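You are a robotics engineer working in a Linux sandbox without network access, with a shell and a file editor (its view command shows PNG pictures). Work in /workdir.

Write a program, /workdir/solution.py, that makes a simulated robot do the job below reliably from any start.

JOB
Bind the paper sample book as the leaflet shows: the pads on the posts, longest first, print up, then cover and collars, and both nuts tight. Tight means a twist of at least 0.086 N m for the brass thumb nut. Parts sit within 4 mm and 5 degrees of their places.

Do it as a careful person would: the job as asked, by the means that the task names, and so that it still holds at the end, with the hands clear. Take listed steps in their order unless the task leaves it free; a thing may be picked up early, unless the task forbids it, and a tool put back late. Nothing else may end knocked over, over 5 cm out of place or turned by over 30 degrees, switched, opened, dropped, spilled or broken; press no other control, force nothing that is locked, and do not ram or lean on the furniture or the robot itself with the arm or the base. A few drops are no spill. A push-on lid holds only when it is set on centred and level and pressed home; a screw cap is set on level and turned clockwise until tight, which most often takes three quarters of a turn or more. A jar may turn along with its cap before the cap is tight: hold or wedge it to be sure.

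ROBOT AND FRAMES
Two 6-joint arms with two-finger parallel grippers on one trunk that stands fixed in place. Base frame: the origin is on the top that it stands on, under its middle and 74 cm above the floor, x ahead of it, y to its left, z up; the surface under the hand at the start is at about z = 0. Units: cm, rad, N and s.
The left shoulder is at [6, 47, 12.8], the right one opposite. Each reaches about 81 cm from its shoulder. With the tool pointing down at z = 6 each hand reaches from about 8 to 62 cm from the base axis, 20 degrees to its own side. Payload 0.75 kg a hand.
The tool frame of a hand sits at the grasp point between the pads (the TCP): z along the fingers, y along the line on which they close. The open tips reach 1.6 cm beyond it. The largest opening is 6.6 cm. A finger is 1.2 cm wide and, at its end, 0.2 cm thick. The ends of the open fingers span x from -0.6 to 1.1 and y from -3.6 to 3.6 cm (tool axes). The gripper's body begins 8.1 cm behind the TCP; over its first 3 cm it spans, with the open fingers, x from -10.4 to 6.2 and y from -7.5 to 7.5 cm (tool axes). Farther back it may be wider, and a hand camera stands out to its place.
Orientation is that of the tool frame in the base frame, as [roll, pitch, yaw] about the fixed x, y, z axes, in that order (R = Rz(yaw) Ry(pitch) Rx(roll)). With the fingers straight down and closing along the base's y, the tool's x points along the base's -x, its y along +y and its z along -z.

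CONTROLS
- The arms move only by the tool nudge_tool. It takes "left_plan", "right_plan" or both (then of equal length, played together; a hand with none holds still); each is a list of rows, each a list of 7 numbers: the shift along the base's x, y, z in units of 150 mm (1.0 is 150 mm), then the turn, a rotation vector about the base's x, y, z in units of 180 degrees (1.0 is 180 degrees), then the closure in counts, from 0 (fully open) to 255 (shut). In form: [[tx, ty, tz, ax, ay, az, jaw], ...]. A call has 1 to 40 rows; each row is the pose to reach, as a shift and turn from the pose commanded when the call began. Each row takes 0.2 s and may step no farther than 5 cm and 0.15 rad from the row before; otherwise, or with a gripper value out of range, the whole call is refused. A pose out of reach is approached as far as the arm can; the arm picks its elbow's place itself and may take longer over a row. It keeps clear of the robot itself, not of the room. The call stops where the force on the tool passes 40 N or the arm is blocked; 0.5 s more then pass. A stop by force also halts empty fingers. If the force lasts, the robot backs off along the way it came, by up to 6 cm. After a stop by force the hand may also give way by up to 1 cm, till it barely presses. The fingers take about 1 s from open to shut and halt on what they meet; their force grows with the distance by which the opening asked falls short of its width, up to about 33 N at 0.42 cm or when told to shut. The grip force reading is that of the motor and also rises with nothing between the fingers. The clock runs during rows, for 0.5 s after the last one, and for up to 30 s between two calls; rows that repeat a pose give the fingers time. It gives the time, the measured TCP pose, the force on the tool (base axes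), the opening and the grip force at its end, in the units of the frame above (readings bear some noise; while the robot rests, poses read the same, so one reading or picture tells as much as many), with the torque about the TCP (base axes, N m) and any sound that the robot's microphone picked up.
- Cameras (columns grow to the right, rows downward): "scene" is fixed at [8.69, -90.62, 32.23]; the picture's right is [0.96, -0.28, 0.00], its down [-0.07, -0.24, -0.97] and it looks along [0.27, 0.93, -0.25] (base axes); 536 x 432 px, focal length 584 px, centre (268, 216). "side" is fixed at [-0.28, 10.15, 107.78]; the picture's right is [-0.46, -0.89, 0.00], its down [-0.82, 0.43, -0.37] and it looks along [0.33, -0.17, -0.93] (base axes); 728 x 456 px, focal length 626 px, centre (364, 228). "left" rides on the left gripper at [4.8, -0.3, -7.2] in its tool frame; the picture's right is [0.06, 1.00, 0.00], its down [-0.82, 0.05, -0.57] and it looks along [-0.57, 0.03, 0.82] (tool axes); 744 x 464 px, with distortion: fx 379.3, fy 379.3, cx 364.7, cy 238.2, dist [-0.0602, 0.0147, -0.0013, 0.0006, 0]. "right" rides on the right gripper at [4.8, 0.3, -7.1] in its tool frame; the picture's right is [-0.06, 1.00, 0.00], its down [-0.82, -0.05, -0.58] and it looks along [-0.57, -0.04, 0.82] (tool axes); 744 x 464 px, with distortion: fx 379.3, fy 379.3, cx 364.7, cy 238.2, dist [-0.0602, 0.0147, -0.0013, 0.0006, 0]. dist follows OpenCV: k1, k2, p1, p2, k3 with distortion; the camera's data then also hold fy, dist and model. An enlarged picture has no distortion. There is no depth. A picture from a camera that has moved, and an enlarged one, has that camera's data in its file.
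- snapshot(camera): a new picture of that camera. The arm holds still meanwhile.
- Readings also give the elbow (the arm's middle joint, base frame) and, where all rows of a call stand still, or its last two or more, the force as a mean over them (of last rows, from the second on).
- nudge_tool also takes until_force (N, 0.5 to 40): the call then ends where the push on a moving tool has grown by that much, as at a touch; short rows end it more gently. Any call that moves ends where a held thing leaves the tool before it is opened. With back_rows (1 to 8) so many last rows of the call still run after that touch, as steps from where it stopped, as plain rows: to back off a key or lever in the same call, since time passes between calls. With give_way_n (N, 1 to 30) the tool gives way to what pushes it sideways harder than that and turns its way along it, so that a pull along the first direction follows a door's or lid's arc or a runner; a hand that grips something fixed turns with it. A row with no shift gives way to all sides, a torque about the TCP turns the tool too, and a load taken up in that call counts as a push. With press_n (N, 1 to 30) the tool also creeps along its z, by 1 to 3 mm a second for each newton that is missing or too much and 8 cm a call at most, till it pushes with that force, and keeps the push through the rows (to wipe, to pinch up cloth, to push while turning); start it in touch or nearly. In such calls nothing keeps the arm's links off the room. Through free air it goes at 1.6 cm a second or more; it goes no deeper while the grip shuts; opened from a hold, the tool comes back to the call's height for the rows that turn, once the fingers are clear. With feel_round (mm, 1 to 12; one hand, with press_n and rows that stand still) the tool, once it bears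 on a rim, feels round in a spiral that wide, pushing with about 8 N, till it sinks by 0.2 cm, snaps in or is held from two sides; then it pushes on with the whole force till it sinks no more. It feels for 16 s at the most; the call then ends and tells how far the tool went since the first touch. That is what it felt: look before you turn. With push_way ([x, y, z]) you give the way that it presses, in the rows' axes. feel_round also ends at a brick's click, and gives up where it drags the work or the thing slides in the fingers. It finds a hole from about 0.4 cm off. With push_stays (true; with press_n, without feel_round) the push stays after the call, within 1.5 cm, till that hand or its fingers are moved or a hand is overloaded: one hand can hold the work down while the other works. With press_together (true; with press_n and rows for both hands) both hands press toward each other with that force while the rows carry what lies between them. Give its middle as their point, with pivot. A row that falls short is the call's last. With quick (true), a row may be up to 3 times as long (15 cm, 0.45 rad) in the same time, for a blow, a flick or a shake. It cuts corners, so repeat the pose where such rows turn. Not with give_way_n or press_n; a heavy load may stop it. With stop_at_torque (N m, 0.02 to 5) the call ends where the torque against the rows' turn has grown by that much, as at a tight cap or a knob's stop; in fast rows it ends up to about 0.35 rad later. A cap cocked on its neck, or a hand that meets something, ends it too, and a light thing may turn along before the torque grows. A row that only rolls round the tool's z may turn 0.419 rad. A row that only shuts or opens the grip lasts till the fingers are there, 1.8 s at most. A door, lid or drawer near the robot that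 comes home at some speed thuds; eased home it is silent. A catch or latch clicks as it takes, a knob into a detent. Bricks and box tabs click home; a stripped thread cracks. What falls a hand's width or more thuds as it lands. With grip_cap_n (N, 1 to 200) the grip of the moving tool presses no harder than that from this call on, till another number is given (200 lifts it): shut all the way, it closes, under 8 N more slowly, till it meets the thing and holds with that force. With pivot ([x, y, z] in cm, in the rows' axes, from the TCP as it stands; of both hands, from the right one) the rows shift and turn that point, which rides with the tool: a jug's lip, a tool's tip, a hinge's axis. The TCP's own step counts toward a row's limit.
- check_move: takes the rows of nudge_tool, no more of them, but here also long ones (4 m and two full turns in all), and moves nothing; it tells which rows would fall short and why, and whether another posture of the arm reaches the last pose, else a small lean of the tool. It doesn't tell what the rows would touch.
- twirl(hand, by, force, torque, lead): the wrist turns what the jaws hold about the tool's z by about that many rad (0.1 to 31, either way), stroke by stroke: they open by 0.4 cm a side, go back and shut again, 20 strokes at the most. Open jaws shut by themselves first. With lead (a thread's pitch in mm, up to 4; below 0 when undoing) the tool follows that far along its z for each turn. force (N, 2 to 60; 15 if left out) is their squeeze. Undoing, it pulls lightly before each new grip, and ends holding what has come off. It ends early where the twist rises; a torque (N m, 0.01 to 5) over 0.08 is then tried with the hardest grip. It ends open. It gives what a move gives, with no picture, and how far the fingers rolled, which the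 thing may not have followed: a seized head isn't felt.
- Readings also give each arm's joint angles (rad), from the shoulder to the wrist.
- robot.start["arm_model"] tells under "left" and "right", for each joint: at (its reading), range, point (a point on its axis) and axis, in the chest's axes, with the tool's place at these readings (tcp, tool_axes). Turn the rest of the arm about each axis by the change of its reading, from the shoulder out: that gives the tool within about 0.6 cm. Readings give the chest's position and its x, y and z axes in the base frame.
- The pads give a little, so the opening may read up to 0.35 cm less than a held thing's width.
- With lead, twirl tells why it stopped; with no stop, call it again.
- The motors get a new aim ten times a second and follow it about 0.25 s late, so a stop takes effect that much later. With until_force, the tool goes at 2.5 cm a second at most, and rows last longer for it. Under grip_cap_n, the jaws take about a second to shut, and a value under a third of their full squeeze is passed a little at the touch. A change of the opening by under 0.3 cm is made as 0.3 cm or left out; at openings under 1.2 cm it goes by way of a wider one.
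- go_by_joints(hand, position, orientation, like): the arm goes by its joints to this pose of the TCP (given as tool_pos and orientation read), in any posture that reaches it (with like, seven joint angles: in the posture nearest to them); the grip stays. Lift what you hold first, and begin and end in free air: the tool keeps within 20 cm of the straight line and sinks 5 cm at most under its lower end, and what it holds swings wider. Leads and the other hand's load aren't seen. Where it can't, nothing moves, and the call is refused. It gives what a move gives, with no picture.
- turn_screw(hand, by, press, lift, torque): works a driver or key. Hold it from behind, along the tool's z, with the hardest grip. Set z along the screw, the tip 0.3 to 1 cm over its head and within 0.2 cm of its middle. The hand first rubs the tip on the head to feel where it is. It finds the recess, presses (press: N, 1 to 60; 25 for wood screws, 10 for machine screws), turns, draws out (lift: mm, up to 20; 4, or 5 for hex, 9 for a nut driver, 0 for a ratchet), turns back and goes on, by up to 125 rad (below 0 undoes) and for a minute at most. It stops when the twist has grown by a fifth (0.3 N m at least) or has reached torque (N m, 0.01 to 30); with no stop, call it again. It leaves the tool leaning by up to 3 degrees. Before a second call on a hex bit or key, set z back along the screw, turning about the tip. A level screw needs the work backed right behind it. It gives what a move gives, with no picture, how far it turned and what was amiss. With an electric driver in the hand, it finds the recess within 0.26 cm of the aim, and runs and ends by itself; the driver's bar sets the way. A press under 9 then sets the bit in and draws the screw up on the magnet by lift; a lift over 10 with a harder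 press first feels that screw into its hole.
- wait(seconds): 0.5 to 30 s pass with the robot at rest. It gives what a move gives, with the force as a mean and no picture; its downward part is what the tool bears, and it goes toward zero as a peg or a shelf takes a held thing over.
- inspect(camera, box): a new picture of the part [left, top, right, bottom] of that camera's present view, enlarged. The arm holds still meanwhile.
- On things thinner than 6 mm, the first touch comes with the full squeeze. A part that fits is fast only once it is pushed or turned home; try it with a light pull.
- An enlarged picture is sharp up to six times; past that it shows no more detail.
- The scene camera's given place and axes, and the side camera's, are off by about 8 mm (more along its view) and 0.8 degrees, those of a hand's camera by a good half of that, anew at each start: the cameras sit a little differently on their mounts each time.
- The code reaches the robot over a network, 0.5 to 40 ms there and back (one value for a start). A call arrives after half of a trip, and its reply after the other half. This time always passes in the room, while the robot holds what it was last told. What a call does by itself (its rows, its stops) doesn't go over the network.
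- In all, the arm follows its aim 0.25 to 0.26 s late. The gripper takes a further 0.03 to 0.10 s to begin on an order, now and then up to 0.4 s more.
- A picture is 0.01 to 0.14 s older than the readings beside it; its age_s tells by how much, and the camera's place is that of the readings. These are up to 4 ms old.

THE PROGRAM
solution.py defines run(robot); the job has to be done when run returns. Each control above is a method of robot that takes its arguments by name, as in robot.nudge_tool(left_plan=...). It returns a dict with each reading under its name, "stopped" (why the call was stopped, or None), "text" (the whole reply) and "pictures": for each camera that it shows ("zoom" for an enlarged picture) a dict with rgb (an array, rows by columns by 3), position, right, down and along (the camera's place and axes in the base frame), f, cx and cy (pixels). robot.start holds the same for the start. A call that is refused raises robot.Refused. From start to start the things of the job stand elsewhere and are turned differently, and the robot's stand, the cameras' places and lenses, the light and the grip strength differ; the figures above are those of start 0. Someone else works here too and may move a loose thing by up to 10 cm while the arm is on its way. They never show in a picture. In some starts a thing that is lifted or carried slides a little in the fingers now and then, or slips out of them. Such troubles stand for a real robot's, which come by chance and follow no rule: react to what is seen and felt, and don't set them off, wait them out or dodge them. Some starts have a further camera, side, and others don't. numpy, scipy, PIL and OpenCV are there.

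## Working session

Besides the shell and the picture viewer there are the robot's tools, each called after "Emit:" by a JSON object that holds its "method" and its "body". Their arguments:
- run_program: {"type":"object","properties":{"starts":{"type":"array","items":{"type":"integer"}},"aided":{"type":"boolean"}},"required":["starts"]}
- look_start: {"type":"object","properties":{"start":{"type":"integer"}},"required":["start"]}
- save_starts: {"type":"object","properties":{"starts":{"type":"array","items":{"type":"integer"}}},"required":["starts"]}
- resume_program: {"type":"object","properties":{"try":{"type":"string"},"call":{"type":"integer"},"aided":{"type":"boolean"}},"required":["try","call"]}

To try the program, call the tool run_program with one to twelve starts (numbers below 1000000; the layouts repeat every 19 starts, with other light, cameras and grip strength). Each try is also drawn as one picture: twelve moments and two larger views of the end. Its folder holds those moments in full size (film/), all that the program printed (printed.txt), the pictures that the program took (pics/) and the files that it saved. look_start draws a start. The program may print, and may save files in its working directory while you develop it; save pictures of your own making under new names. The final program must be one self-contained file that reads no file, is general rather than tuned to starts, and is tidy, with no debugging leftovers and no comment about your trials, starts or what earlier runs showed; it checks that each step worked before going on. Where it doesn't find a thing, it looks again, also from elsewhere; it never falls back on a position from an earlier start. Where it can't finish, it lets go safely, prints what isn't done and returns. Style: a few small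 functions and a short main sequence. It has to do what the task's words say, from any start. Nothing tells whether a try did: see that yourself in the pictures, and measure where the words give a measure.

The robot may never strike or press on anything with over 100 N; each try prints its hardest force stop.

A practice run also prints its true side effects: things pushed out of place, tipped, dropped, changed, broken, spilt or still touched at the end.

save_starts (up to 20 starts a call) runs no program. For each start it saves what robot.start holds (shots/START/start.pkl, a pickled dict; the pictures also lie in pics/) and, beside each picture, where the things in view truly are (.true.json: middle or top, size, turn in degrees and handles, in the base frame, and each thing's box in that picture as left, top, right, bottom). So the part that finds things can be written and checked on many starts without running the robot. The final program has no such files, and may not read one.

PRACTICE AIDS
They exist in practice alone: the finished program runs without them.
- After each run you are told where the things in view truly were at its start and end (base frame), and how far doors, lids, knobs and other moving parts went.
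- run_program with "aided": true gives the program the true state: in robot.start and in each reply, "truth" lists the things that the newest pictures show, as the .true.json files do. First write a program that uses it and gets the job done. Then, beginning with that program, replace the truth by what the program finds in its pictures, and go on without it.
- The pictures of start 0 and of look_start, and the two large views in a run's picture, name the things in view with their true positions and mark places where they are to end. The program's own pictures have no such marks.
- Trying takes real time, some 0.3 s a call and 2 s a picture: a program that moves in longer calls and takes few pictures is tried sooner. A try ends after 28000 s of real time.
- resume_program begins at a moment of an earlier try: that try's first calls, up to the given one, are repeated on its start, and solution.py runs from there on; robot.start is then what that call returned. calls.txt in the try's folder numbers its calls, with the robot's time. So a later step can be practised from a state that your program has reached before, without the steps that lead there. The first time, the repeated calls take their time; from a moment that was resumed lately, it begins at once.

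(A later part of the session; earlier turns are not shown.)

```bash
cd /workdir; awk -F'[][]' '$2>=280 && $2<=850' runs/036_start151/trace.txt | grep -v "STATE\|hover\|sink\|settle" | cut -c1-150 | head -90; echo; awk -F'[][]' '$2>=201 && $2<=275' runs/036_start134/trace.txt | grep -v "STATE\|hover\|sink\|settle" | cut -c1-150
```

```text
[280] PRINT teal pad: DROP at [ 36.9 -13.6  10.1]
[312] PLAN FAIL teal pad [ 36.9 -16.3   1.2]
[314]   grip 255 0.0 [ 30.46 -16.44   7.  ]
[320]   press [0.9 0.9 5.2] [ 0.5 -0.4 -0.2] [-0.7, -1.6, 22.9]
[323] DRAG None
[355] PLAN teal pad right from [ 35.7 -18.8   0.6] -0.0 tilt 0.0 to [ 40.4 -10.3   3.4] -0.0 True
[358]   fit ok 1.00 [-0.2  0.6  0.3] [ 0.3 -0.2  0.3] at [ 35.68 -18.78   0.63]
[360]   fit ok 1.00 [0.7 0.4 0.5] [0.1 0.3 0.1] at [ 35.75 -18.74   0.68]
[363]   press [ 0.3  0.8 10.8] [ 0.5 -0.6  1.1] [-6.5, -12.2, 35.3]
[364]   grip 255 0.0 [ 33.68 -18.41   2.37]
[364] PRINT teal pad: the fingers missed it
[398] PLAN teal pad right from [ 35.8 -19.8   0.6] -2.0 tilt 0.0 to [ 40.4 -10.3   3.4] -0.0 True
[401]   fit ok 1.00 [0.4 0.1 0.5] [ 0.3 -0.4  0.2] at [ 35.81 -19.76   0.63]
[403]   fit ok 1.00 [0.5 0.4 0.6] [0.1 0.2 0.1] at [ 35.86 -19.71   0.69]
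[409]   press [0.6 0.6 1.5] [ 0.1 -0.2  0.1] [4.7, 5.7, 12.7]
[410]   grip 255 5.48 [ 33.92 -19.69   1.78]
[412]   held ok 1.00 [ 0.2 -0.1  0.2] [-0.1  0.1  0.1] at [ 35.77 -19.86   4.58]
[414]   posts ok 1.00 [-0.1  0.2  0.4] [ 0.   0.  -0.2] at [ 40.41 -10.34   1.1 ]
[414]   held ok 0.96 [-0. -0.  0.] [-0.  -0.2 -0. ] at [ 36.56 -10.47   9.99]
[429]   held ok 1.00 [ 0.1  0.  -0. ] [ 0.1  0.3 -0. ] at [ 40.37 -10.46   8.2 ]
[431]   press [-0.3 -1.   0.1] [-0.2  0.3  0.1] [5.7, 8.4, -0.2]
[436]   fit ok 0.84 [-1.1 -1.4 -0.3] [ 0.2 -0.3  0.2] at [ 40.3  -10.48   3.47]
[436] PLAN green pad left from [24.5 21.7  2. ] 2.0 tilt 0.0 to [12.  -8.   0.6] 60.0 False
[440]   fit ok 1.00 [1.2 0.7 1.1] [-0.  -0.5  0.1] at [24.62 21.81  2.11]
[442]   fit ok 1.00 [-0.  -0.8  0.3] [-0.3  0.1 -0.1] at [24.62 21.73  2.14]
[447]   press [ 0.  -0.2  1.5] [-0.1  0.   0.2] [-3.3, 1.1, 21.6]
[448]   grip 255 5.51 [22.64 21.85  3.22]
[450]   held ok 0.98 [ 0.1  1.1 -1.5] [-0.5  4.2  2.5] at [24.42 22.02  5.82]
[456]   press [-0.8 -0.3 -1.4] [-0.1  0.3 -0.1] [-0.4, -3.5, 10.7]
[458] PLAN green pad right from [12.  -8.   0.6] 60.0 tilt 0.0 to [ 40.4 -10.3   4. ] -0.0 True
[463]   fit ok 1.00 [-0.4 -1.7  1.7] [ 0.4 -0.1  1.5] at [11.96 -8.17  0.77]
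[465]   fit ok 1.00 [ 0.2  0.8 -0.2] [-0.2  0.3  0.1] at [11.98 -8.09  0.75]
[470]   press [ 0.4 -0.1  1.6] [ 0.3 -0.1 -0.1] [-1.3, -1.1, 21.1]
[471]   grip 255 5.48 [11.24 -9.98  1.84]
[473]   held ok 0.92 [-0.7 -2.4  0.2] [-0.2 -0.1 -2. ] at [11.97 -8.36  4.67]
[476] PRINT green pad: DROP at [33.2 -9.8 10.1]
[508] PLAN green pad right from [30.8 -9.7  5.5] 15.0 tilt 12.0 to [ 40.4 -10.3   4. ] -0.0 True
[511]   fit ok 1.00 [-0.3 -1.5  0.8] [ 1.2 -3.5 -1.1] at [30.76 -9.88  5.54]
[513]   fit ok 1.00 [0.1 0.1 0.3] [0.9 0.  0.4] at [30.77 -9.87  5.57]
[516]   press [0.4 0.9 1.2] [ 0.  -0.1 -0.1] [0.1, 2.5, 2.6]
[517]   grip 255 5.48 [ 29.01 -10.17   6.17]
[519]   held ok 1.00 [-0.8  0.1 -0.1] [-0.6  0.   0.5] at [30.58 -9.68  9.41]
[521] PRINT green pad: DROP at [34.2 -9.9 10.2]
[553] PLAN FAIL green pad [ 34.  -12.5   1.4]
[553] DRAG no hand can get at it
[553] PRINT green pad: no hand can get at it
[583] PLAN FAIL green pad [ 34.1 -12.7   1.7]
[583] DRAG no hand can get at it
[583] PRINT green pad: no hand can get at it
[613] PLAN green pad right from [ 32.5 -10.1   4. ] 9.0 tilt 0.0 to [ 40.4 -10.3   4. ] -0.0 True
[616]   fit ok 0.98 [ 1.3 -0.2  0.9] [ 0.2 -0.5  0.1] at [ 32.62 -10.07   4.04]
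[618]   fit ok 1.00 [ 0.4  0.1 -0.3] [-0.2 -0.1  0. ] at [ 32.66 -10.05   4.01]
[621]   press [-0.6  0.4 -0.3] [-0.1  0.4 -0.2] [0.5, 0.6, 2.7]
[622]   grip 255 5.66 [ 30.65 -10.29   4.91]
[624]   held ok 0.98 [ 0.1  0.3 -0.9] [-0.5  5.2  0.3] at [ 32.45 -10.01   7.47]
[626]   posts BAD 0.08 [-0.9 -0.2 -1.1] [-0. -0.  0.] at [ 40.32 -10.35   0.99]
[626]   held ok 0.98 [ 0.3 -0.2 -1.8] [ 0.   5.9 -0.5] at [ 36.05 -10.44   9.58]
[628]   posts BAD 0.08 [-1.2 -2.8 -0.4] [ 0. -0. -0.] at [ 40.29 -10.61   1.06]
[628]   held ok 0.98 [ 0.4  0.  -1.9] [-0.6  5.4  0. ] at [35.36 -8.91  9.52]
[630]   posts BAD 0.03 [ 0.6 -4.2 -0. ] [ 0.  0. -0.] at [ 40.47 -10.75   1.1 ]
[630]   held ok 0.94 [ 0.2 -0.  -0.7] [-0.2  2.   0. ] at [ 34.45 -11.72  10.23]
[632]   posts BAD 0.31 [-3.3  1.  -2.8] [-0. -0.  0.] at [ 40.08 -10.24   0.82]
[632]   held ok 0.90 [ 0.2  0.  -1.2] [-0.4  3.1  0.1] at [34.4  -9.57  9.84]
[634]   posts ok 0.73 [22.6  0.4 -5.7] [ 0.  0. -0.] at [ 42.67 -10.3    0.52]
[634]   held ok 0.86 [-0.1  0.   0. ] [-0. -0.  0.] at [ 33.71 -10.22  10.18]
[643]   held ok 0.73 [0.  0.1 0.2] [-0.1 -0.4  0.1] at [ 42.66 -10.3    7.73]
[645]   press [ 1.1 -0.1 14.1] [ 0.4 -0.9  0.3] [-4.7, -5.3, 25.0]
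[650]   fit ok 0.85 [ 0.8  0.1 12.3] [-0.1 -1.8 -1. ] at [ 42.74 -10.29   4.75]
[650] PRINT green pad: it is not at its place
[681] PLAN green pad right from [ 44.1 -11.1   3.3] -4.0 tilt 12.0 to [ 12.  -16.    0.6] 60.0 False
[684]   fit ok 0.90 [-12.6   7.7  14.3] [ 3.2 -4.3  2.2] at [ 42.81 -10.3    4.69]
[686]   fit ok 0.64 [ 0.6  0.3 -0.1] [0.5 0.1 0.2] at [ 42.87 -10.27   4.68]
[689]   press [ 0.1 -1.1  0.6] [-0.  0.  0.] [2.4, 0.8, 7.2]
[690]   grip 255 5.48 [ 31.85 -10.18   5.42]
[692]   held BAD 0.00 [-10. -10.   0.] [0. 0. 0.] at [ 41.73 -11.56   8.43]
[699]   press [0.3 0.2 1.7] [ 0.2 -0.   0.3] [3.5, -0.3, 25.4]
[701] PLAN green pad right from [ 12.  -16.    0.6] 60.0 tilt 12.0 to [ 40.4 -10.3   4. ] -0.0 True
[705]   fit ok 1.00 [-0.3  0.3  1.3] [ 0.3 -0.1  1. ] at [ 11.97 -15.97   0.73]
[707]   fit ok 0.98 [-0.2  0.7  0.7] [-0.2  0.3  0.2] at [ 11.95 -15.89   0.8 ]
[710]   press [ 0.  -1.   1.1] [-0.1 -0.1 -0.3] [0.8, 1.9, 2.5]
[711]   grip 255 5.48 [ 10.86 -17.83   2.02]
[713]   held ok 0.92 [-0.5 -0.9  0. ] [ 0.   0.2 -0. ] at [ 11.84 -16.05   5.14]
[717]   posts ok 0.67 [ 0.7 -0.9 -0.8] [ 0.  0. -0.] at [ 42.74 -10.39   0.44]
[717]   held ok 0.88 [-0.4 -0.1  1.7] [-0.3 -6.5 -0.6] at [ 37.63 -10.31   9.61]
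[724]   held ok 0.82 [-0.1 -0.   0.1] [0.1 0.3 0.1] at [ 42.73 -10.48   7.49]
[726]   press [1.3 0.6 8.5] [ 0.6 -0.7  0.2] [-0.4, -1.2, 20.0]
[731]   fit ok 0.87 [ 0.5  0.4 12.8] [ 0.2 -1.9  1.4] at [ 42.79 -10.35   4.73]
[731] PRINT green pad: it is not at its place
[762] PLAN green pad right from [ 44.8 -12.6   2.7] -1.0 tilt 24.0 to [ 40.4 -10.3   4. ] -0.0 True
[765]   fit BAD 0.04 [-13.2 -10.5   0.2] [-0.  -0.  -0.3] at [ 43.49 -13.62   2.75]

[201] PRINT green pad: DROP at [37.7 21.3  9.2]
[233] PLAN green pad left from [37.7 24.5  2.5] -0.0 tilt 0.0 to [41.  10.5  4. ] 1.0 True
[236]   fit ok 1.00 [ 1.1 -0.4  0.8] [-0.2 -0.1  0.1] at [37.79 24.47  2.58]
[238]   fit ok 1.00 [ 0.5 -0.2  0.4] [-0.1 -0.4 -0.1] at [37.84 24.45  2.62]
[241]   press [-0.2  0.1  0.3] [ 0.   0.1 -0.2] [1.8, -1.1, 3.7]
[242]   grip 255 5.51 [35.82 24.49  3.54]
[244]   held ok 1.00 [-0.4  0.2 -0. ] [ 0.   0.3 -0.1] at [37.71 24.62  6.33]
[246]   posts ok 0.89 [ 0.5  0.2 -0.5] [ 0.   0.  -0.3] at [41.12 10.49  1.06]
[246]   held ok 1.00 [-0. -0.  0.] [ 0.2 -0.4  0.1] at [37.14 10.4  10.18]
[263]   held ok 0.98 [ 0.1 -0.   0. ] [-0.   0.3 -0.1] at [41.18 10.41  8.16]
[267]   press [ 0.5 -0.4  3.8] [-0.2 -0.4  0.3] [-6.0, 6.8, 9.0]
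[272]   fit ok 0.83 [ 0.  -0.4  6.1] [-0.3 -0.2  0.4] at [41.13 10.45  4.67]
[272] PLAN yellow pad left from [29.3 -2.8  2. ] -6.0 tilt 0.0 to [41.  10.5  4.6] 1.0 True
[275]   fit ok 1.00 [0.7 0.4 0.3] [ 0.   0.  -0.1] at [29.38 -2.71  2.03]
```

```bash
cd /workdir; ls; wc -l src/*.py; cat mk.sh; cat src/a_base.py src/b_arm.py
```

```text
an1.py
an10.py
an11.py
an12.py
an13.py
an14.py
an15.py
an16.py
an17.py
an18.py
an2.py
an20.py
an21.py
an22.py
an23.py
an24.py
an25.py
an26.py
an27.py
an28.py
an29.py
an3.py
an30.py
an31.py
an32.py
an33.py
an34.py
an35.py
an36.py
an37.py
an38.py
an39.py
an4.py
an40.py
an41.py
an42.py
an43.py
an44.py
an45.py
an46.py
an47.py
an5.py
an50.py
an51.py
an52.py
an53.py
an54.py
an55.py
an56.py
an57.py
an6.py
an7.py
an8.py
an9.py
cal.pkl
dev
ed1.py
ed2.py
ed3.py
fit5.pkl
lay1.py
lay2.py
lay3.py
mk.sh
mont.py
obs.pkl
pics
res.sh
runs
shots
solution.py
src
src_v1
src_v2
src_v3
src_v4
src_v5
src_v6
st40_collars.pkl
st40_nut.pkl
st40_sheets.pkl
st40_tight.pkl
start0
tab.py
tab2.py
v.png
v1.png
   80 src/a_base.py
  267 src/b_arm.py
  180 src/c_view.py
  137 src/d_things.py
  138 src/e_survey.py
  173 src/f_parts.py
   90 src/g_plan.py
  189 src/h_handle.py
  102 src/i_main.py
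 1356 total
#!/bin/bash
cd /workdir; cat src/*.py dev/devlog.py dev/trace.py "$@" > solution.py; python -m pyflakes solution.py 2>/dev/null | head; python -c "import solution"
"""Bind the paper sample book: pads, cover, collars and nuts go onto the two posts.

Lengths are in cm. A pose is a 4 x 4 matrix in the base frame. A pad's frame lies on its top
face, midway between its holes, with x towards the near end of the holes' edge.
"""
from math import dist

import cv2
import numpy as np
from scipy.spatial.transform import Rotation


class Mishap(Exception):
    """A step did not come off."""


def check(good, trouble):
    if not good:
        raise Mishap(trouble)


# ---------------------------------------------------------------- poses

def turn(vector):
    return cv2.Rodrigues(np.array(vector, float))[0]


def pose(position=(0, 0, 0), axes=np.eye(3)):
    result = np.eye(4)
    result[:3, :3], result[:3, 3] = axes, position
    return result


def level(x, y, z, yaw=0.0):
    return pose((x, y, z), turn((0, 0, yaw)))


def pointing(tilt=0.0):
    """A tool that points down, closes along y and has its tips swung towards x by tilt."""
    return pose(axes=turn((0, np.pi - tilt, 0)))


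def moved(start, step):
    """The pose after a shift and a turn, both in base axes."""
    return pose(start[:3, 3] + step[:3], turn(step[3:]) @ start[:3, :3])


def raised(start, height):
    return pose((0, 0, height)) @ start


def gap(start, goal):
    """The step that moves start to goal."""
    spin = Rotation.from_matrix(goal[:3, :3] @ start[:3, :3].T).as_rotvec()
    return np.r_[goal[:3, 3] - start[:3, 3], spin]


def apply(frame, points):
    return np.asarray(points, float) @ frame[:3, :3].T + frame[:3, 3]


def spread(frames, points):
    """As apply, for an array of frames."""
    return points @ np.swapaxes(frames[..., :3, :3], -1, -2) + frames[..., None, :3, 3]


def heading(frame):
    return np.arctan2(frame[..., 1, 0], frame[..., 0, 0])


def wrapped(angle):
    return (angle + np.pi) % (2 * np.pi) - np.pi


def ramp(value, none, full):
    return np.clip((value - none) / (full - none), 0, 1)


inv, norm = np.linalg.inv, np.linalg.norm


# ---------------------------------------------------------------- arms

JOINTS = [0, 1, 3, 4, 5, 6]
MIRRORED = [1, 0, 0, 1, 0, 1]                       # joints that count the other way on the right arm
SHOULDER, ROLL = np.eye(6)[[1, 5]]
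FORTH = np.array([3, -2, 3, 2, 3, 2]) * 1e-3        # how far a joint's command leads it as its angle grows,
BACK = np.array([3, 3, 3, 2, 6, 2]) * -1e-3         # and as it shrinks,
DROOP = np.array([0, 41, 16, 0, 0, 0]) * -1e-3      # with this much more for lifting the hand at 50 cm
AT_EASE = np.array([0.5, 0.65, 0.45, 0.5, 0.5, 0.5])
SHAKE = np.array([0, 0, 0, 18, 18, 10]) * 1e-3
OPEN, SHUT = 0, 255
TIP = 1.6                                           # the fingertips, beyond the tool's origin
EASY, SPAN, LEAN = 58.6, 60.6, 1.7                  # shoulder to wrist: at ease, at most, and what leaning saves


def camera_pose(picture):
    axes = np.array([picture["right"], picture["down"], picture["along"]]).T
    return pose(picture["position"], Rotation.from_matrix(axes).as_matrix())


class Arm:
    """One arm: its kinematics, the errors of its readings, and moves that allow for friction."""

    def __init__(self, robot, side):
        self.robot, self.side = robot, side
        start = robot.start
        model = start["arm_model"][side]
        chest = pose(start["chest position"], np.array(start["chest axes"]).T)
        self.points = apply(chest, model["point"])[JOINTS]
        self.signs = np.where(MIRRORED, np.sign(self.points[0, 1]), 1)
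        self.rest = self.signs * np.array(model["at"])[JOINTS]
        self.limits = (np.array(model["range"])[JOINTS] + (0.03, -0.03)).T
        self.axes = np.array(model["axis"])[JOINTS] @ chest[:3, :3].T
        self.axes *= (self.signs / norm(self.axes, axis=1))[:, None]
        self.home = self.reading(start)
        self.wrist = apply(inv(self.home), self.points[4])
        self.sample = start["pictures"][side]
        self.mount = inv(self.home) @ camera_pose(self.sample)
        self.errors = np.zeros(11)
        self.lens = np.eye(4)
        self.jaw, self.held = OPEN, None
        self.table = self.board = None
        self.take(start)
        self.command, self.went, self.anchored = self.q, np.zeros(6), False

    def reading(self, reply):
        axes = Rotation.from_euler("xyz", reply[self.side + "_orientation"]).as_matrix()
        return pose(reply[self.side + "_tool_pos"], axes)

    def take(self, reply):
        self.reply, self.opening = reply, reply[self.side + "_opening"]
        angles = self.signs * np.array(reply[self.side + "_joint angles"])[JOINTS]
        self.q = self.solve(self.reading(reply), angles, self.chain)

    def anchor(self):
        """Command the present posture outright, so that the later steps start from a known pose."""
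        self.command, self.went = self.q + self.lead(self.q, AT_EASE), np.zeros(6)
        tool = self.chain(self.command)[0]
        angles = Rotation.from_matrix(tool[:3, :3]).as_euler("xyz")
        try:
            self.take(self.robot.go_by_joints(hand=self.side, position=tool[:3, 3].tolist(), orientation=angles.tolist(),
                                              like=self.reply[self.side + "_joint angles"]))
            self.anchored = True
        except self.robot.Refused:
            self.anchored = False

    def chain(self, q):
        """The tool's pose as the motors read it, and its Jacobian."""
        frame, axes, points = np.eye(4), [], []
        for axis, point, angle in zip(self.axes, self.points, q - self.rest):
            axes.append(frame[:3, :3] @ axis)
            points.append(apply(frame, point))
            spin = turn(axis * angle)
            frame = frame @ pose(point - spin @ point, spin)
        frame = frame @ self.home
        return frame, np.hstack([np.cross(axes, frame[:3, 3] - points), axes]).T

    def true(self, q):
        """As chain, with the joints' offsets and the sag of shoulder and elbow."""
        sag = np.zeros(6)
        sag[1:3] = self.errors[6:8] * self.chain(q)[1][2, 1:3] / 50
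        return self.chain(q + self.errors[:6] + sag)

    def solve(self, goal, guess, model):
        """The joint angles for a pose, or the guess if there are none."""
        q = guess
        for _ in range(30):
            frame, jacobian = model(q)
            step = np.linalg.lstsq(jacobian, gap(frame, goal), rcond=None)[0]
            q = q + step / max(1, 2 * norm(step))
            if norm(step) < 1e-5:
                return q
        return guess

    def camera(self, tool):
        return tool @ pose((0, 0, TIP), turn(self.errors[8:])) @ pose((0, 0, -TIP)) @ self.lens @ self.mount

    @property
    def tool(self):
        return self.true(self.q)[0]

    def bearings(self, tools):
        """For poses of the tool: the way from shoulder to wrist, its azimuth, and the hand's roll."""
        way = tools[..., :3, :3] @ self.wrist + tools[..., :3, 3] - self.points[1]
        azimuth = np.arctan2(way[..., 1], way[..., 0])
        return way, azimuth, wrapped(azimuth - heading(tools) - np.pi)

    def strain(self, tools):
        """How awkward poses of the tool are: far out, close in, with a straight or a twisted wrist, or out of reach."""
        way, azimuth, roll = self.bearings(tools)
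        stretch = norm(way, axis=-1)
        slope = np.arcsin(way[..., 2] / stretch) - np.arccos(np.minimum(stretch / SPAN, 1))
        forearm = np.stack([np.cos(slope) * np.cos(azimuth), np.cos(slope) * np.sin(azimuth), np.sin(slope)], -1)
        body = (tools @ (0, 0, -9, 1))[..., :2]
        off_stand = norm(body - self.points[0, :2], axis=-1) - 2 * ramp(abs(roll), 0, 0.6)
        cost = (2.1 * ramp(stretch, 55, 62) ** 2 + 8 * ramp(off_stand, 17.5, 13.5) + 6 * ramp(norm(body, axis=-1), 15, 7)
                + 5 * ramp((forearm * tools[..., :3, 2]).sum(-1), 0.88, 1) + 0.1 * (roll - azimuth / 2) ** 2
                + ramp(norm(way[..., :2], axis=-1), 25, 12))
        return np.where((stretch < EASY + LEAN + 0.5) & (abs(roll) < 2.7), cost, np.inf)

    def posture(self, goal):
        """The joint angles that come nearest to a true pose. Far out, the hand leans towards the shoulder."""
        way, azimuth, roll = self.bearings(goal)
        lean = np.clip(norm(way) - EASY, 0, LEAN) / norm(self.wrist) * np.array([np.sin(azimuth), -np.cos(azimuth), 0])
        goal = moved(goal @ pose((0, 0, 1)), np.r_[0, 0, 0, lean]) @ pose((0, 0, -1))
        way = self.bearings(goal)[0]
        goal = pose((*way[:2] * min(np.sqrt((SPAN - 0.7) ** 2 - way[2] ** 2) / norm(way[:2]) - 1, 0), 0)) @ goal
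        q = self.solve(goal, np.array([-azimuth, 0.3, 1.5, 0, 1.3, -roll]), self.true)
        check(norm(gap(self.true(q)[0], goal)) < 0.01, "a pose is out of reach")
        return np.clip(q, *self.limits)

    def lead(self, q, way):
        """By how much friction makes joints lack their command: way is 0 going back, 1 going forth, else at rest."""
        return way * FORTH + (1 - way) * (BACK + DROOP * abs(self.chain(q)[1][2]) / 50)

    def divided(self, aims):
        """The commanded posture and further ones, with as many between as keep each step to the size of a row."""
        series, aims = [self.command], list(aims)
        while aims:
            step, turns = gap(self.chain(series[-1])[0], self.chain(aims[0])[0]), aims[0] - series[-1]
            count = int(max(norm(step[:3]) / 4.5, norm(step[3:]) / 0.14, abs(turns).max() / 0.14)) + 1
            if count > 1:
                aims.insert(0, series[-1] + turns / count)
            else:
                series.append(aims.pop(0))
        return series

    def play(self, aims, **options):
        """Command a series of postures. Tells whether a twist stopped it."""
        series, before = self.divided(aims), self.q
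        for first in range(0, len(series) - 1, 40):
            here, *poses = (self.chain(aim)[0] for aim in series[first:first + 41])
            rows = [[*map(float, gap(here, there) / np.repeat([15, np.pi], 3)), self.jaw] for there in poses]
            self.take(self.robot.nudge_tool(**{self.side + "_plan": rows}, **options))
            self.command, self.went = series[first + len(rows)], self.q - before
            stopped = self.reply["stopped"] or "out of reach" in self.reply["text"] and "the arm fell short"
            if stopped:
                self.anchor()
                check("torque" in stopped, stopped)
                return True
        if not self.anchored:
            self.anchor()
        return False

    def course(self, end, count, bow=0):
        """Postures from the present one to another, on a straight line or one that bows out along x."""
        first, last = self.chain(self.q)[0][:3, 3], self.chain(end)[0][:3, 3]
        parts, postures = np.linspace(0, 1, count + 1), [self.q]
        for part in parts[1:] - 0.05 * np.sin(2 * np.pi * parts[1:]):
            between = self.q + part * (end - self.q)
            place = first + part * (last - first) + (bow * np.sin(np.pi * part), 0, 0)
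            postures.append(self.solve(pose(place, self.chain(between)[0][:3, :3]), between, self.chain))
        return np.array(postures)

    def move(self, goal, pace=2.8, bow=0):
        """Go to a true pose, at about pace cm a row. A joint that goes on its way keeps the lead that it has."""
        end = self.posture(goal)
        rough = [self.chain(q)[0] for q in self.course(end, 10, bow)]
        steps = norm(np.reshape([gap(a, b) for a, b in zip(rough, rough[1:])], (10, 2, 3)), axis=2)
        postures = self.course(end, int(10 * (steps / (1.25 * pace, 0.1)).max()) + 2, bow)
        slack, low, high = self.command - self.q, self.lead(self.q, 0), self.lead(self.q, 1)
        way = first = np.where(abs(self.went) > 0.008, self.went > 0, ramp(slack, low, high))
        excess, aims = np.clip(slack - self.lead(self.q, way), -0.03, 0.03), []
        for q, step in zip(postures, np.diff([2 * postures[0] - postures[1], *postures], axis=0)):
            way = np.clip(way + step / 1e-3, 0, 1)
            aims.append(q + self.lead(q, way) + excess * (1 - abs(way - first)))
        self.play([*aims, aims[-1]])

    def reach(self, goal, within=0.25):
        goal = self.true(self.posture(goal))[0]
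        for _ in range(4):
            self.move(goal)
            if norm(gap(self.tool, goal) * [1, 1, 1, 10, 10, 10]) < within:
                break

    def press(self, goal):
        """Go gently down to a pose, or until the hand rests on something."""
        for _ in range(5):
            height = self.tool[2, 3] - goal[2, 3]
            self.move(raised(goal, 0.7 * (height > 1.2)), 0.7)
            rest = self.tool[2, 3] - goal[2, 3]
            if rest < 0.12 or rest > height - 0.2 and SHOULDER @ (self.command - self.q) > 0.01:
                break

    def lower(self, goal):
        """Come down to a pose from above, once more if the joints slip past it."""
        for _ in range(3):
            self.reach(raised(goal, 1.6))
            self.press(goal)
            if self.tool[2, 3] > goal[2, 3] - 0.4:
                break

    def grip(self, jaw, relax=True):
        """Set the jaws, as a rule with the joints' push taken off."""
        rest = self.q + self.lead(self.q, AT_EASE) if relax else self.command
        self.jaw = jaw
        self.play([rest + (self.command - rest) * part for part in (0.4, 0, 0, 0, 0, 0)])

    def hover(self, goal, height):
        """Take the posture for a pose, but with the tool lifted above it by the shoulder."""
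        q = self.posture(goal)
        self.move(self.true(q + SHOULDER * height / self.true(q)[1][2, 1])[0], 1)

    def sink(self, frame, height):
        """Lower a frame on the tool to a height by the shoulder alone, which leaves the wrist's aim as it is."""
        start = self.command + SHOULDER * np.maximum(self.q + FORTH - self.command, 0)
        for _ in range(4):
            depth = (self.tool @ frame)[2, 3] - height
            if depth > 0.15:
                angle = -min(0.6 * depth + 0.1, 0.7) / self.true(self.q)[1][2, 1]
                self.play([start + SHOULDER * part * angle for part in np.linspace(0, 1, 5)])
                start = self.command

    def settle(self, frame, goal):
        """Bring a frame on the tool over a goal with the wrist's joints, shaken free of their friction."""
        aim = np.where(SHAKE > 0, self.command, self.q + self.lead(self.q, AT_EASE - 0.2 * SHOULDER))
        for _ in range(10):
            tool, joints = self.true(self.q)
            miss = gap(tool @ frame, goal)[[0, 1, 5]]
            if norm(miss * (1, 1, 1.8)) < 0.04:
                break
            joints[:3] += np.cross(joints[3:].T, tool[:3, :3] @ frame[:3, 3]).T
            aim = aim + np.r_[0, 0, 0, np.linalg.solve(joints[[0, 1, 5], 3:], miss)]
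            self.play([aim + part * SHAKE for part in (1, -0.75, 0.55, -0.4, 0.25, -0.1, 0)])

    def roll(self, angle, **options):
        """Turn the last joint alone to an angle. With the tool pointing down, less is clockwise."""
        return self.play([self.command + ROLL * (angle - self.q[5])], **options)

    def twist(self):
        """The torque that it takes to turn the tool on clockwise, as a mean over a few small steps."""
        torques = []
        for _ in range(6):
            self.play([self.command - 0.035 * ROLL])
            torques.append(-self.reading(self.reply)[:3, 2] @ self.reply[self.side + "_moment"])
        return np.mean(torques)

    def look(self, point=None, zoom=1):
        """A picture from the hand's camera, enlarged round a point."""
        if zoom == 1:
            return View(self, self.robot.snapshot(camera=self.side)["pictures"][self.side])
        size, local = np.array(self.sample["rgb"].shape[1::-1]), apply(inv(self.camera(self.tool)), point)
        middle = local[:2] / local[2] * self.sample["f"] + (self.sample["cx"], self.sample["cy"])
        corner = np.clip(middle - size / zoom / 2, 0, size - size / zoom)
        part = [int(edge) for edge in np.r_[corner, corner + size / zoom]]
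        return View(self, self.robot.inspect(camera=self.side, box=part)["pictures"]["zoom"])
```

```bash
cd /workdir; cat src/c_view.py src/d_things.py
```

```text
# ---------------------------------------------------------------- pictures

TONES = np.array([[1, 0, 1 / 3], [-1, -1, 1 / 3], [0, 1, 1 / 3]], np.float32)


def tones(rgb):
    """Red against green, blue against green, and brightness, all as logarithms."""
    return np.log(np.float32(rgb) + 1) @ TONES


def like(colour, spread=(0.1, 0.1, 0.25)):
    """A test, from 0 to 1, of how near tones are to a colour."""
    return lambda tone: np.exp(-0.5 * (((tone - np.float32(colour)) / np.float32(spread)) ** 2).sum(-1))


def glare(tone):
    """Brass that mirrors a lamp."""
    return ramp(tone[..., 1] + 1.5 * tone[..., 0], -0.04, -0.1)


def brass(tone):
    red, blue, _ = np.moveaxis(tone, -1, 0)
    return np.maximum(ramp(blue, -0.05, -0.3), glare(tone)) * ramp(red, 0.4, 0.25) * ramp(red, -0.3, -0.2)


def warmer(warmth):
    """A test for brass, whatever it mirrors, against a ground of a given warmth."""
    return lambda tone: np.maximum(ramp(tone[..., 0] - tone[..., 1] - warmth, 0.03, 0.18), glare(tone))


def steel(tone):
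    red, blue, bright = np.moveaxis(tone, -1, 0)
    return (ramp(blue - red + 0.4 * np.maximum(bright, 0), 0.08, 0.28) * ramp(bright, -0.6, -0.4)
            * ramp(blue, 0.03, 0.1) * ramp(red, -0.42, -0.32) * ramp(red, 0.08, 0.0))


def dark(tone):
    return ramp(tone[..., 2], -0.3, -0.65)


class View:
    """A picture of a hand's camera without distortion, with tones taken against the table's."""

    def __init__(self, arm, picture):
        self.arm, self.rgb = arm, picture["rgb"]
        self.f, self.centre = picture["f"], np.array([picture["cx"], picture["cy"]]) - 0.5
        self.matrix = np.array([[self.f, 0, self.centre[0]], [0, self.f, self.centre[1]], [0, 0, 1]])
        if "dist" in picture:
            self.rgb = cv2.undistort(self.rgb, self.matrix, np.array(picture["dist"]))
        self.tones = tones(cv2.GaussianBlur(self.rgb, (3, 3), 0))
        self.size = np.array(self.rgb.shape[1::-1])
        self.q = arm.solve(camera_pose(picture) @ inv(arm.mount), arm.q, arm.chain)
        self.opening = arm.opening
        self.place()

    def place(self):
        """Set the camera where the arm's present calibration puts it."""
        self.tool = self.arm.true(self.q)[0]
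        self.camera = self.arm.camera(self.tool)
        self.hidden = np.zeros(self.size[::-1], np.uint8)
        for side in (-1, 1):
            wedge = np.array([(0.9, -0.1, 1.65), (-0.35, -0.1, 1.65), (-1.6, -0.1, -6), (-1.6, 12, -6),
                              (2.0, 3.8, -4.2)]) + (0, self.opening / 2, 0)
            corners = self.pixels(apply(self.tool, wedge * (1, side, 1)))
            cv2.fillPoly(self.hidden, [np.int32(corners)], 1)

    def pixels(self, points):
        local = apply(inv(self.camera), points)
        return local[..., :2] / np.maximum(local[..., 2:], 0.1) * self.f + self.centre

    def ground(self, pixels, height):
        """Where the rays through pixels meet a level plane."""
        flat = (np.asarray(pixels, float) - self.centre) / self.f
        rays = np.concatenate([flat, np.ones_like(flat[..., :1])], -1) @ self.camera[:3, :3].T
        return self.camera[:3, 3] + rays * (height - self.camera[2, 3]) / np.minimum(rays[..., 2:], -0.01)

    def shows(self, pixels, margin=2, fingers=True):
        inside = ((pixels >= margin) & (pixels < self.size - 1 - margin)).all(-1)
        column, row = np.int32(np.clip(pixels, 0, self.size - 1)).T
        return inside & ~(fingers & (self.hidden[row, column].T > 0))

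    def sample(self, pixels):
        grid = np.float32(pixels).reshape(len(pixels), -1, 2)
        colours = cv2.remap(np.float32(self.rgb), grid, None, cv2.INTER_LINEAR, borderMode=cv2.BORDER_REPLICATE)
        return colours.reshape(*pixels.shape[:-1], 3)

    def tone(self, rgb=None):
        return (self.tones if rgb is None else tones(rgb)) - self.arm.table

    def colour(self, points):
        return np.median(self.tone(self.sample(self.pixels(points)[None]))[0], 0)

    def edges(self, points, tangents, inside, reach):
        """Search across an outline for the places where a colour ends."""
        pixels = self.pixels(points)
        along = self.pixels(points + 0.01 * tangents) - pixels
        along /= norm(along, axis=1)[:, None]
        across = along[:, ::-1] * (-1, 1)
        steps = np.arange(-reach - 2, reach + 2.1, 0.5)
        grid = pixels[:, None] + steps[:, None] * across[:, None]
        colours = self.sample(grid[:, :, None] + np.array([-1, 0, 1])[:, None] * along[:, None, None]).mean(2)
        member = inside(self.tone(colours))
        slope = cv2.GaussianBlur(norm(colours[:, 5:-3] - colours[:, 3:-5], axis=2), (5, 1), 1.0)
        score = np.sqrt(slope) * np.maximum(member[:, :-8] - member[:, 8:], 0)
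        rows, best = np.arange(len(points))[:, None], score.argmax(1)[:, None]
        near = np.clip(best + np.arange(-3, 4), 0, slope.shape[1] - 1)
        weights = np.maximum(slope[rows, near] - 0.6 * slope[rows, near].max(1)[:, None], 0) + 1e-6
        offsets = (weights * steps[4:-4][near]).sum(1) / weights.sum(1)
        return pixels + offsets[:, None] * across, across, score.max(1) > 0.5


def line(start, end, count):
    """Outline points with their tangents. Seen from the camera, the inside is on the left."""
    start, end = np.array(start, float), np.array(end, float)
    points = start + (np.arange(count)[:, None] + 0.5) / count * (end - start)
    return np.stack([points, np.tile((end - start) / norm(end - start), (count, 1))], 1)


def arc(centre, radius, first, last, count):
    angles = first + (np.arange(count) + 0.5) / count * (last - first)
    out = np.c_[np.cos(angles), np.sin(angles), 0 * angles]
    return np.stack([centre + radius * out, np.cross((0, 0, np.sign(last - first)), out)], 1)


def turned(profile):
    """Points on a body that is round about z, from its radii and heights."""
    return np.vstack([arc((0, 0, z), radius, 0, 2 * np.pi, 60)[:, 0] for radius, z in profile])


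def rectangle(back, front, half, long=24, short=12):
    corners = [(back, -half, 0), (front, -half, 0), (front, half, 0), (back, half, 0), (back, -half, 0)]
    return np.vstack([line(a, b, n) for a, b, n in zip(corners, corners[1:], (long, short) * 2)])


def silhouette(eye, points, count=60):
    """The outline of the hull of points near the origin, as an eye sees it."""
    back = eye / norm(eye)
    right = np.cross((0.6, 0.8, 0), back)
    flat = points @ np.array([right, np.cross(back, right)]).T / ((eye - points) @ back)[:, None]
    hull = cv2.convexHull(np.float32(1000 * flat), returnPoints=False)[:, 0]
    hull = np.r_[hull, hull[0]]
    way = np.r_[0, np.cumsum(norm(np.diff(flat[hull], axis=0), axis=1))]
    index, part = np.divmod(np.interp((np.arange(count) + 0.5) / count * way[-1], way, np.arange(len(way))), 1)
    start, end = points[hull[np.int32(index)]], points[hull[np.int32(index) + 1]]
    return np.stack([start + part[:, None] * (end - start), (end - start) / norm(end - start, axis=1)[:, None]], 1)


class Fit:
    """The pose at which a thing's outlines lie on a picture's edges.

    parts(eye) lists outlines and the colour test of their inside, for a camera at eye in the
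    thing's frame. spread is the doubt in the guess, shifts then turns, in base axes.
    """

    def __init__(self, view, parts, guess, spread, reach=(10, 6, 3, 2), fingers=True):
        self.view, self.pose = view, guess
        prior = np.diag(np.array(spread, float) ** -2)
        for width in reach:
            found = []
            for outline, inside in parts(apply(inv(self.pose), view.camera[:3, 3])):
                points, tangents = apply(self.pose, outline[:, 0]), outline[:, 1] @ self.pose[:3, :3].T
                shown = view.shows(view.pixels(points), 3, fingers)
                found.append((outline[:, 0], shown, *view.edges(points, tangents, inside, width)))
            local, shown, pixels, across, sharp = (np.concatenate(column) for column in zip(*found))
            for scale in width * np.array([0.7, 0.5, 0.3, 0.25]):
                points = apply(self.pose, local)
                miss = ((view.pixels(points) - pixels) * across).sum(1)
                slopes = np.stack([((view.pixels(points + 1e-3 * axis) - pixels) * across).sum(1) - miss
                                   for axis in np.eye(3)], 1) * 1e3
                slopes = np.hstack([slopes, np.cross(points - self.pose[:3, 3], slopes)])
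                weighted = slopes.T * (shown & sharp) / (1 + (miss / scale) ** 2) ** 2
                self.information = weighted @ slopes
                pull = weighted @ miss + prior @ gap(guess, self.pose)
                self.pose = moved(self.pose, -np.linalg.solve(self.information + prior, pull))
        self.relative = inv(view.camera) @ self.pose
        self.points, self.miss = local, miss
        self.shown, self.hits = shown, shown & sharp & (abs(miss) < 1.2 * max(1, view.f / 800))
        self.share = self.hits.sum() / max(shown.sum(), 1)


# ---------------------------------------------------------------- the things of the job

# name: length, thickness and tone, in the leaflet's order
SHEETS = {"black pad": (20.0, 0.6, (-0.20, 0.31, -0.68)), "purple pad": (18.5, 0.6, (0.20, 0.70, -0.22)),
          "blue pad": (17.0, 0.6, (-0.51, 0.60, -0.22)), "teal pad": (15.5, 0.6, (-0.87, 0.18, -0.19)),
          "green pad": (14.0, 0.6, (-0.62, -0.22, -0.23)), "yellow pad": (12.5, 0.6, (0.03, -0.53, 0.07)),
          "orange pad": (11.0, 0.6, (0.35, -0.29, -0.09)), "red pad": (9.5, 0.6, (0.67, 0.20, -0.24)),
          "pink pad": (8.0, 0.6, (0.16, 0.24, 0.17)), "cover": (6.5, 0.5, (0.25, 0.01, -0.41))}
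STACK = np.cumsum([sheet[1] for sheet in SHEETS.values()])
HALF_WIDTH, HOLE_END, HOLE_RADIUS, POST_Y = 2.8, 1.19, 0.32, 1.8
BOARD_TOP, POST_HEIGHT = 1.0, 7.3
PLATE = (-22.56, 3.43, 4.99)
REST_TOP = 1.4
HOLES, NEAR_END = slice(24), slice(48, 60)          # among a sheet's outline points


def finger_parts(opening):
    corners = np.array([(-0.47, 0, 0.5), (-0.3, 0, 1.6), (0.77, 0, 1.6), (0.96, 0.68, 0.4)]) + (0, opening / 2, 0)
    sides = (corners[::-1], corners * (1, -1, 1))
    outline = np.vstack([line(side[k], side[k + 1], 16)[2:-2] for side in sides for k in range(3)])
    return lambda eye: [(outline, dark)]


def sheet_parts(name, inside):
    """The holes and the rim. The far end is left out where its face blurs it."""
    tail = HOLE_END - SHEETS[name][0]
    holes = [arc((0, side * POST_Y, 0), HOLE_RADIUS, 2 * np.pi, 0, 12) for side in (-1, 1)]
    outline = np.vstack([*holes, rectangle(tail, HOLE_END, HALF_WIDTH)])
    return lambda eye: [(outline[:-12] if eye[0] < tail and norm(eye) < 22 else outline, inside)]


def post_outline(eye, y, length):
    """The sides and the tapered tip of so much of a post's upper end."""
    top = np.array([0, y, POST_HEIGHT])
    outline = silhouette(eye - top, turned([(0.15, 0), (0.247, -0.16), (0.247, -length)]), 44)
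    return outline[outline[:, 0, 2] > 0.01 - length] + [top, (0, 0, 0)]


def board_parts(eye):
    return [(rectangle(*PLATE), steel)] + [(post_outline(eye, y, 6.5), brass) for y in (-POST_Y, POST_Y)]


def calibrate_lens(arm, views):
    """Learn how the camera sits on its mount from the fingertips' outline."""
    arm.table = np.median(np.vstack([tones(view.rgb[5:150:3, ::3]).reshape(-1, 3) for view in views]), 0)
    fits = [Fit(view, finger_parts(view.opening), view.tool, [0.5] * 3 + [0.008] * 3, (40, 25, 10, 5, 3, 2), False)
            for view in views]
    best = max(fits, key=lambda fit: fit.share)
    arm.lens = inv(best.pose) @ best.view.tool @ arm.lens
    for view in views:
        view.place()
    return best.share > 0.85


def blobs(mask, smallest):
    mask = cv2.morphologyEx(np.uint8(mask), cv2.MORPH_OPEN, np.ones((3, 3), np.uint8))
    outlines = cv2.findContours(mask, cv2.RETR_EXTERNAL, cv2.CHAIN_APPROX_NONE)[0]
    return [outline[:, 0] for outline in outlines if cv2.contourArea(outline) >= smallest]


def box(points, yaw):
    """The level frame, length and width of the least box round points, facing roughly along yaw."""
    middle, (length, width), angle = cv2.minAreaRect(np.float32(points[:, :2]))
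    angle = np.radians(angle)
    if width > length:
        length, width, angle = width, length, angle + np.pi / 2
    return level(*middle, points[0, 2], angle + np.pi * (np.cos(angle - yaw) < 0)), length, width


def colour_within(view, outline):
    mask = cv2.fillPoly(np.zeros_like(view.hidden), [outline], 1)
    return np.median(view.tone(view.rgb[mask > 0]), 0)


def find_sheet(view, name, yaw=0.0, top=REST_TOP + 0.6, lean=0.05):
    """The best fit of a pad or the cover in a picture. Its holes are expected along yaw."""
    length, _, colour = SHEETS[name]
    fits = []
    for outline in blobs((like(colour, (0.06, 0.08, 0.2))(view.tone()) > 0.15) & (view.hidden == 0), 150):
        frame, long, wide = box(view.ground(outline, top), yaw)
        parts = sheet_parts(name, like(colour_within(view, outline), (0.08, 0.08, 0.15)))
        for quarter, along, across in ((0, long, wide), (2, long, wide), (1, wide, long), (3, wide, long)):
            if 0.55 * length < along < 1.2 * length + 1 and 4.3 < across < 7.5 and frame[0, 3] < 60:
                guess = frame @ level(0, 0, 0, quarter * np.pi / 2) @ pose((along / 2 - HOLE_END, 0, 0))
                fit = Fit(view, parts, guess, [2, 2, 2, lean, lean, 0.1])
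                if fit.share > 0.55 and fit.hits[HOLES].sum() > 7 and fit.hits.sum() > 45:
                    fits.append((fit.hits.sum() + 5 * np.cos(heading(fit.pose) - yaw), fit))
    return max(fits, key=lambda entry: entry[0])[1] if fits else None


def find_board(view):
    """The best fit of the plate that holds the back board with its posts."""
    fits = []
    for outline in blobs((steel(view.tone()) > 0.5) & (view.hidden == 0), 1000):
        frame, long, wide = box(view.ground(outline, BOARD_TOP), 0)
        if 17 < long < 29 and 8 < wide < 12.5:
            for end in (long / 2 - PLATE[1], -long / 2 - PLATE[0]):
                fit = Fit(view, board_parts, frame @ pose((end, 0, 0)), [2, 2, 2, 0.05, 0.05, 0.1], (16, 12, 8, 5, 3, 2))
                if fit.share > 0.6 and fit.hits[72:].sum() > 20 and fit.hits[:72].sum() > 35:
                    fits.append(fit)
    return max(fits, key=lambda fit: fit.hits.sum()) if fits else None


def calibrate_joints(arms, marks):
    """Adjust the arms' errors till all fits of a thing agree and show it level at its height.

    marks lists name, height and fit. Returns each thing's pose.
    """
    places = {name: np.array([*fit.pose[:2, 3], heading(fit.pose)]) for name, _, fit in marks}
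    doubt = np.r_[np.tile([0.01, 0.015, 0.015, 0.06, 0.03, 0.08, 0.01, 0.01, 0.008, 0.008, 0.008], len(arms)),
                  np.full(3 * len(places), 100)]
    for patience in (1e5, 1e3, 100, 30, 10, 10, 10):
        normal = np.diag(doubt ** -2)
        pull = normal @ np.concatenate([arm.errors for arm in arms] + [np.zeros(3 * len(places))])
        for name, height, fit in marks:
            arm, (x, y, yaw) = fit.view.arm, places[name]
            tool, joints = arm.true(fit.view.q)
            seen = arm.camera(tool) @ fit.relative
            lens = np.vstack([np.cross(tool[:3, :3].T, -TIP * tool[:3, 2]).T, tool[:3, :3]])
            twists = np.hstack([joints, joints[:, 1:3] * joints[2, 1:3] / 50, lens])
            twists[:3] += np.cross(twists[3:].T, seen[:3, 3] - tool[:3, 3]).T
            slopes = np.zeros((6, len(doubt)))
            slopes[:, 11 * arms.index(arm):][:, :11] = twists
            slopes[[0, 1, 5], 11 * len(arms) + 3 * list(places).index(name) + np.arange(3)] = -1
            miss = gap(level(x, y, height, yaw), seen)
            weight = inv(inv(fit.information + 1e-3 * np.eye(6)) + np.diag([0.03] * 3 + [0.002] * 3) ** 2)
            weight /= 1 + miss @ weight @ miss / patience
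            normal += slopes.T @ weight @ slopes
            pull += slopes.T @ weight @ miss
        step = -np.linalg.solve(normal, pull)
        for arm, part in zip(arms, step[:11 * len(arms)].reshape(-1, 11)):
            arm.errors += part
        for place, part in zip(places.values(), step[11 * len(arms):].reshape(-1, 3)):
            place += part
    return {name: level(*places[name][:2], height, places[name][2]) for name, height, _ in marks}
```

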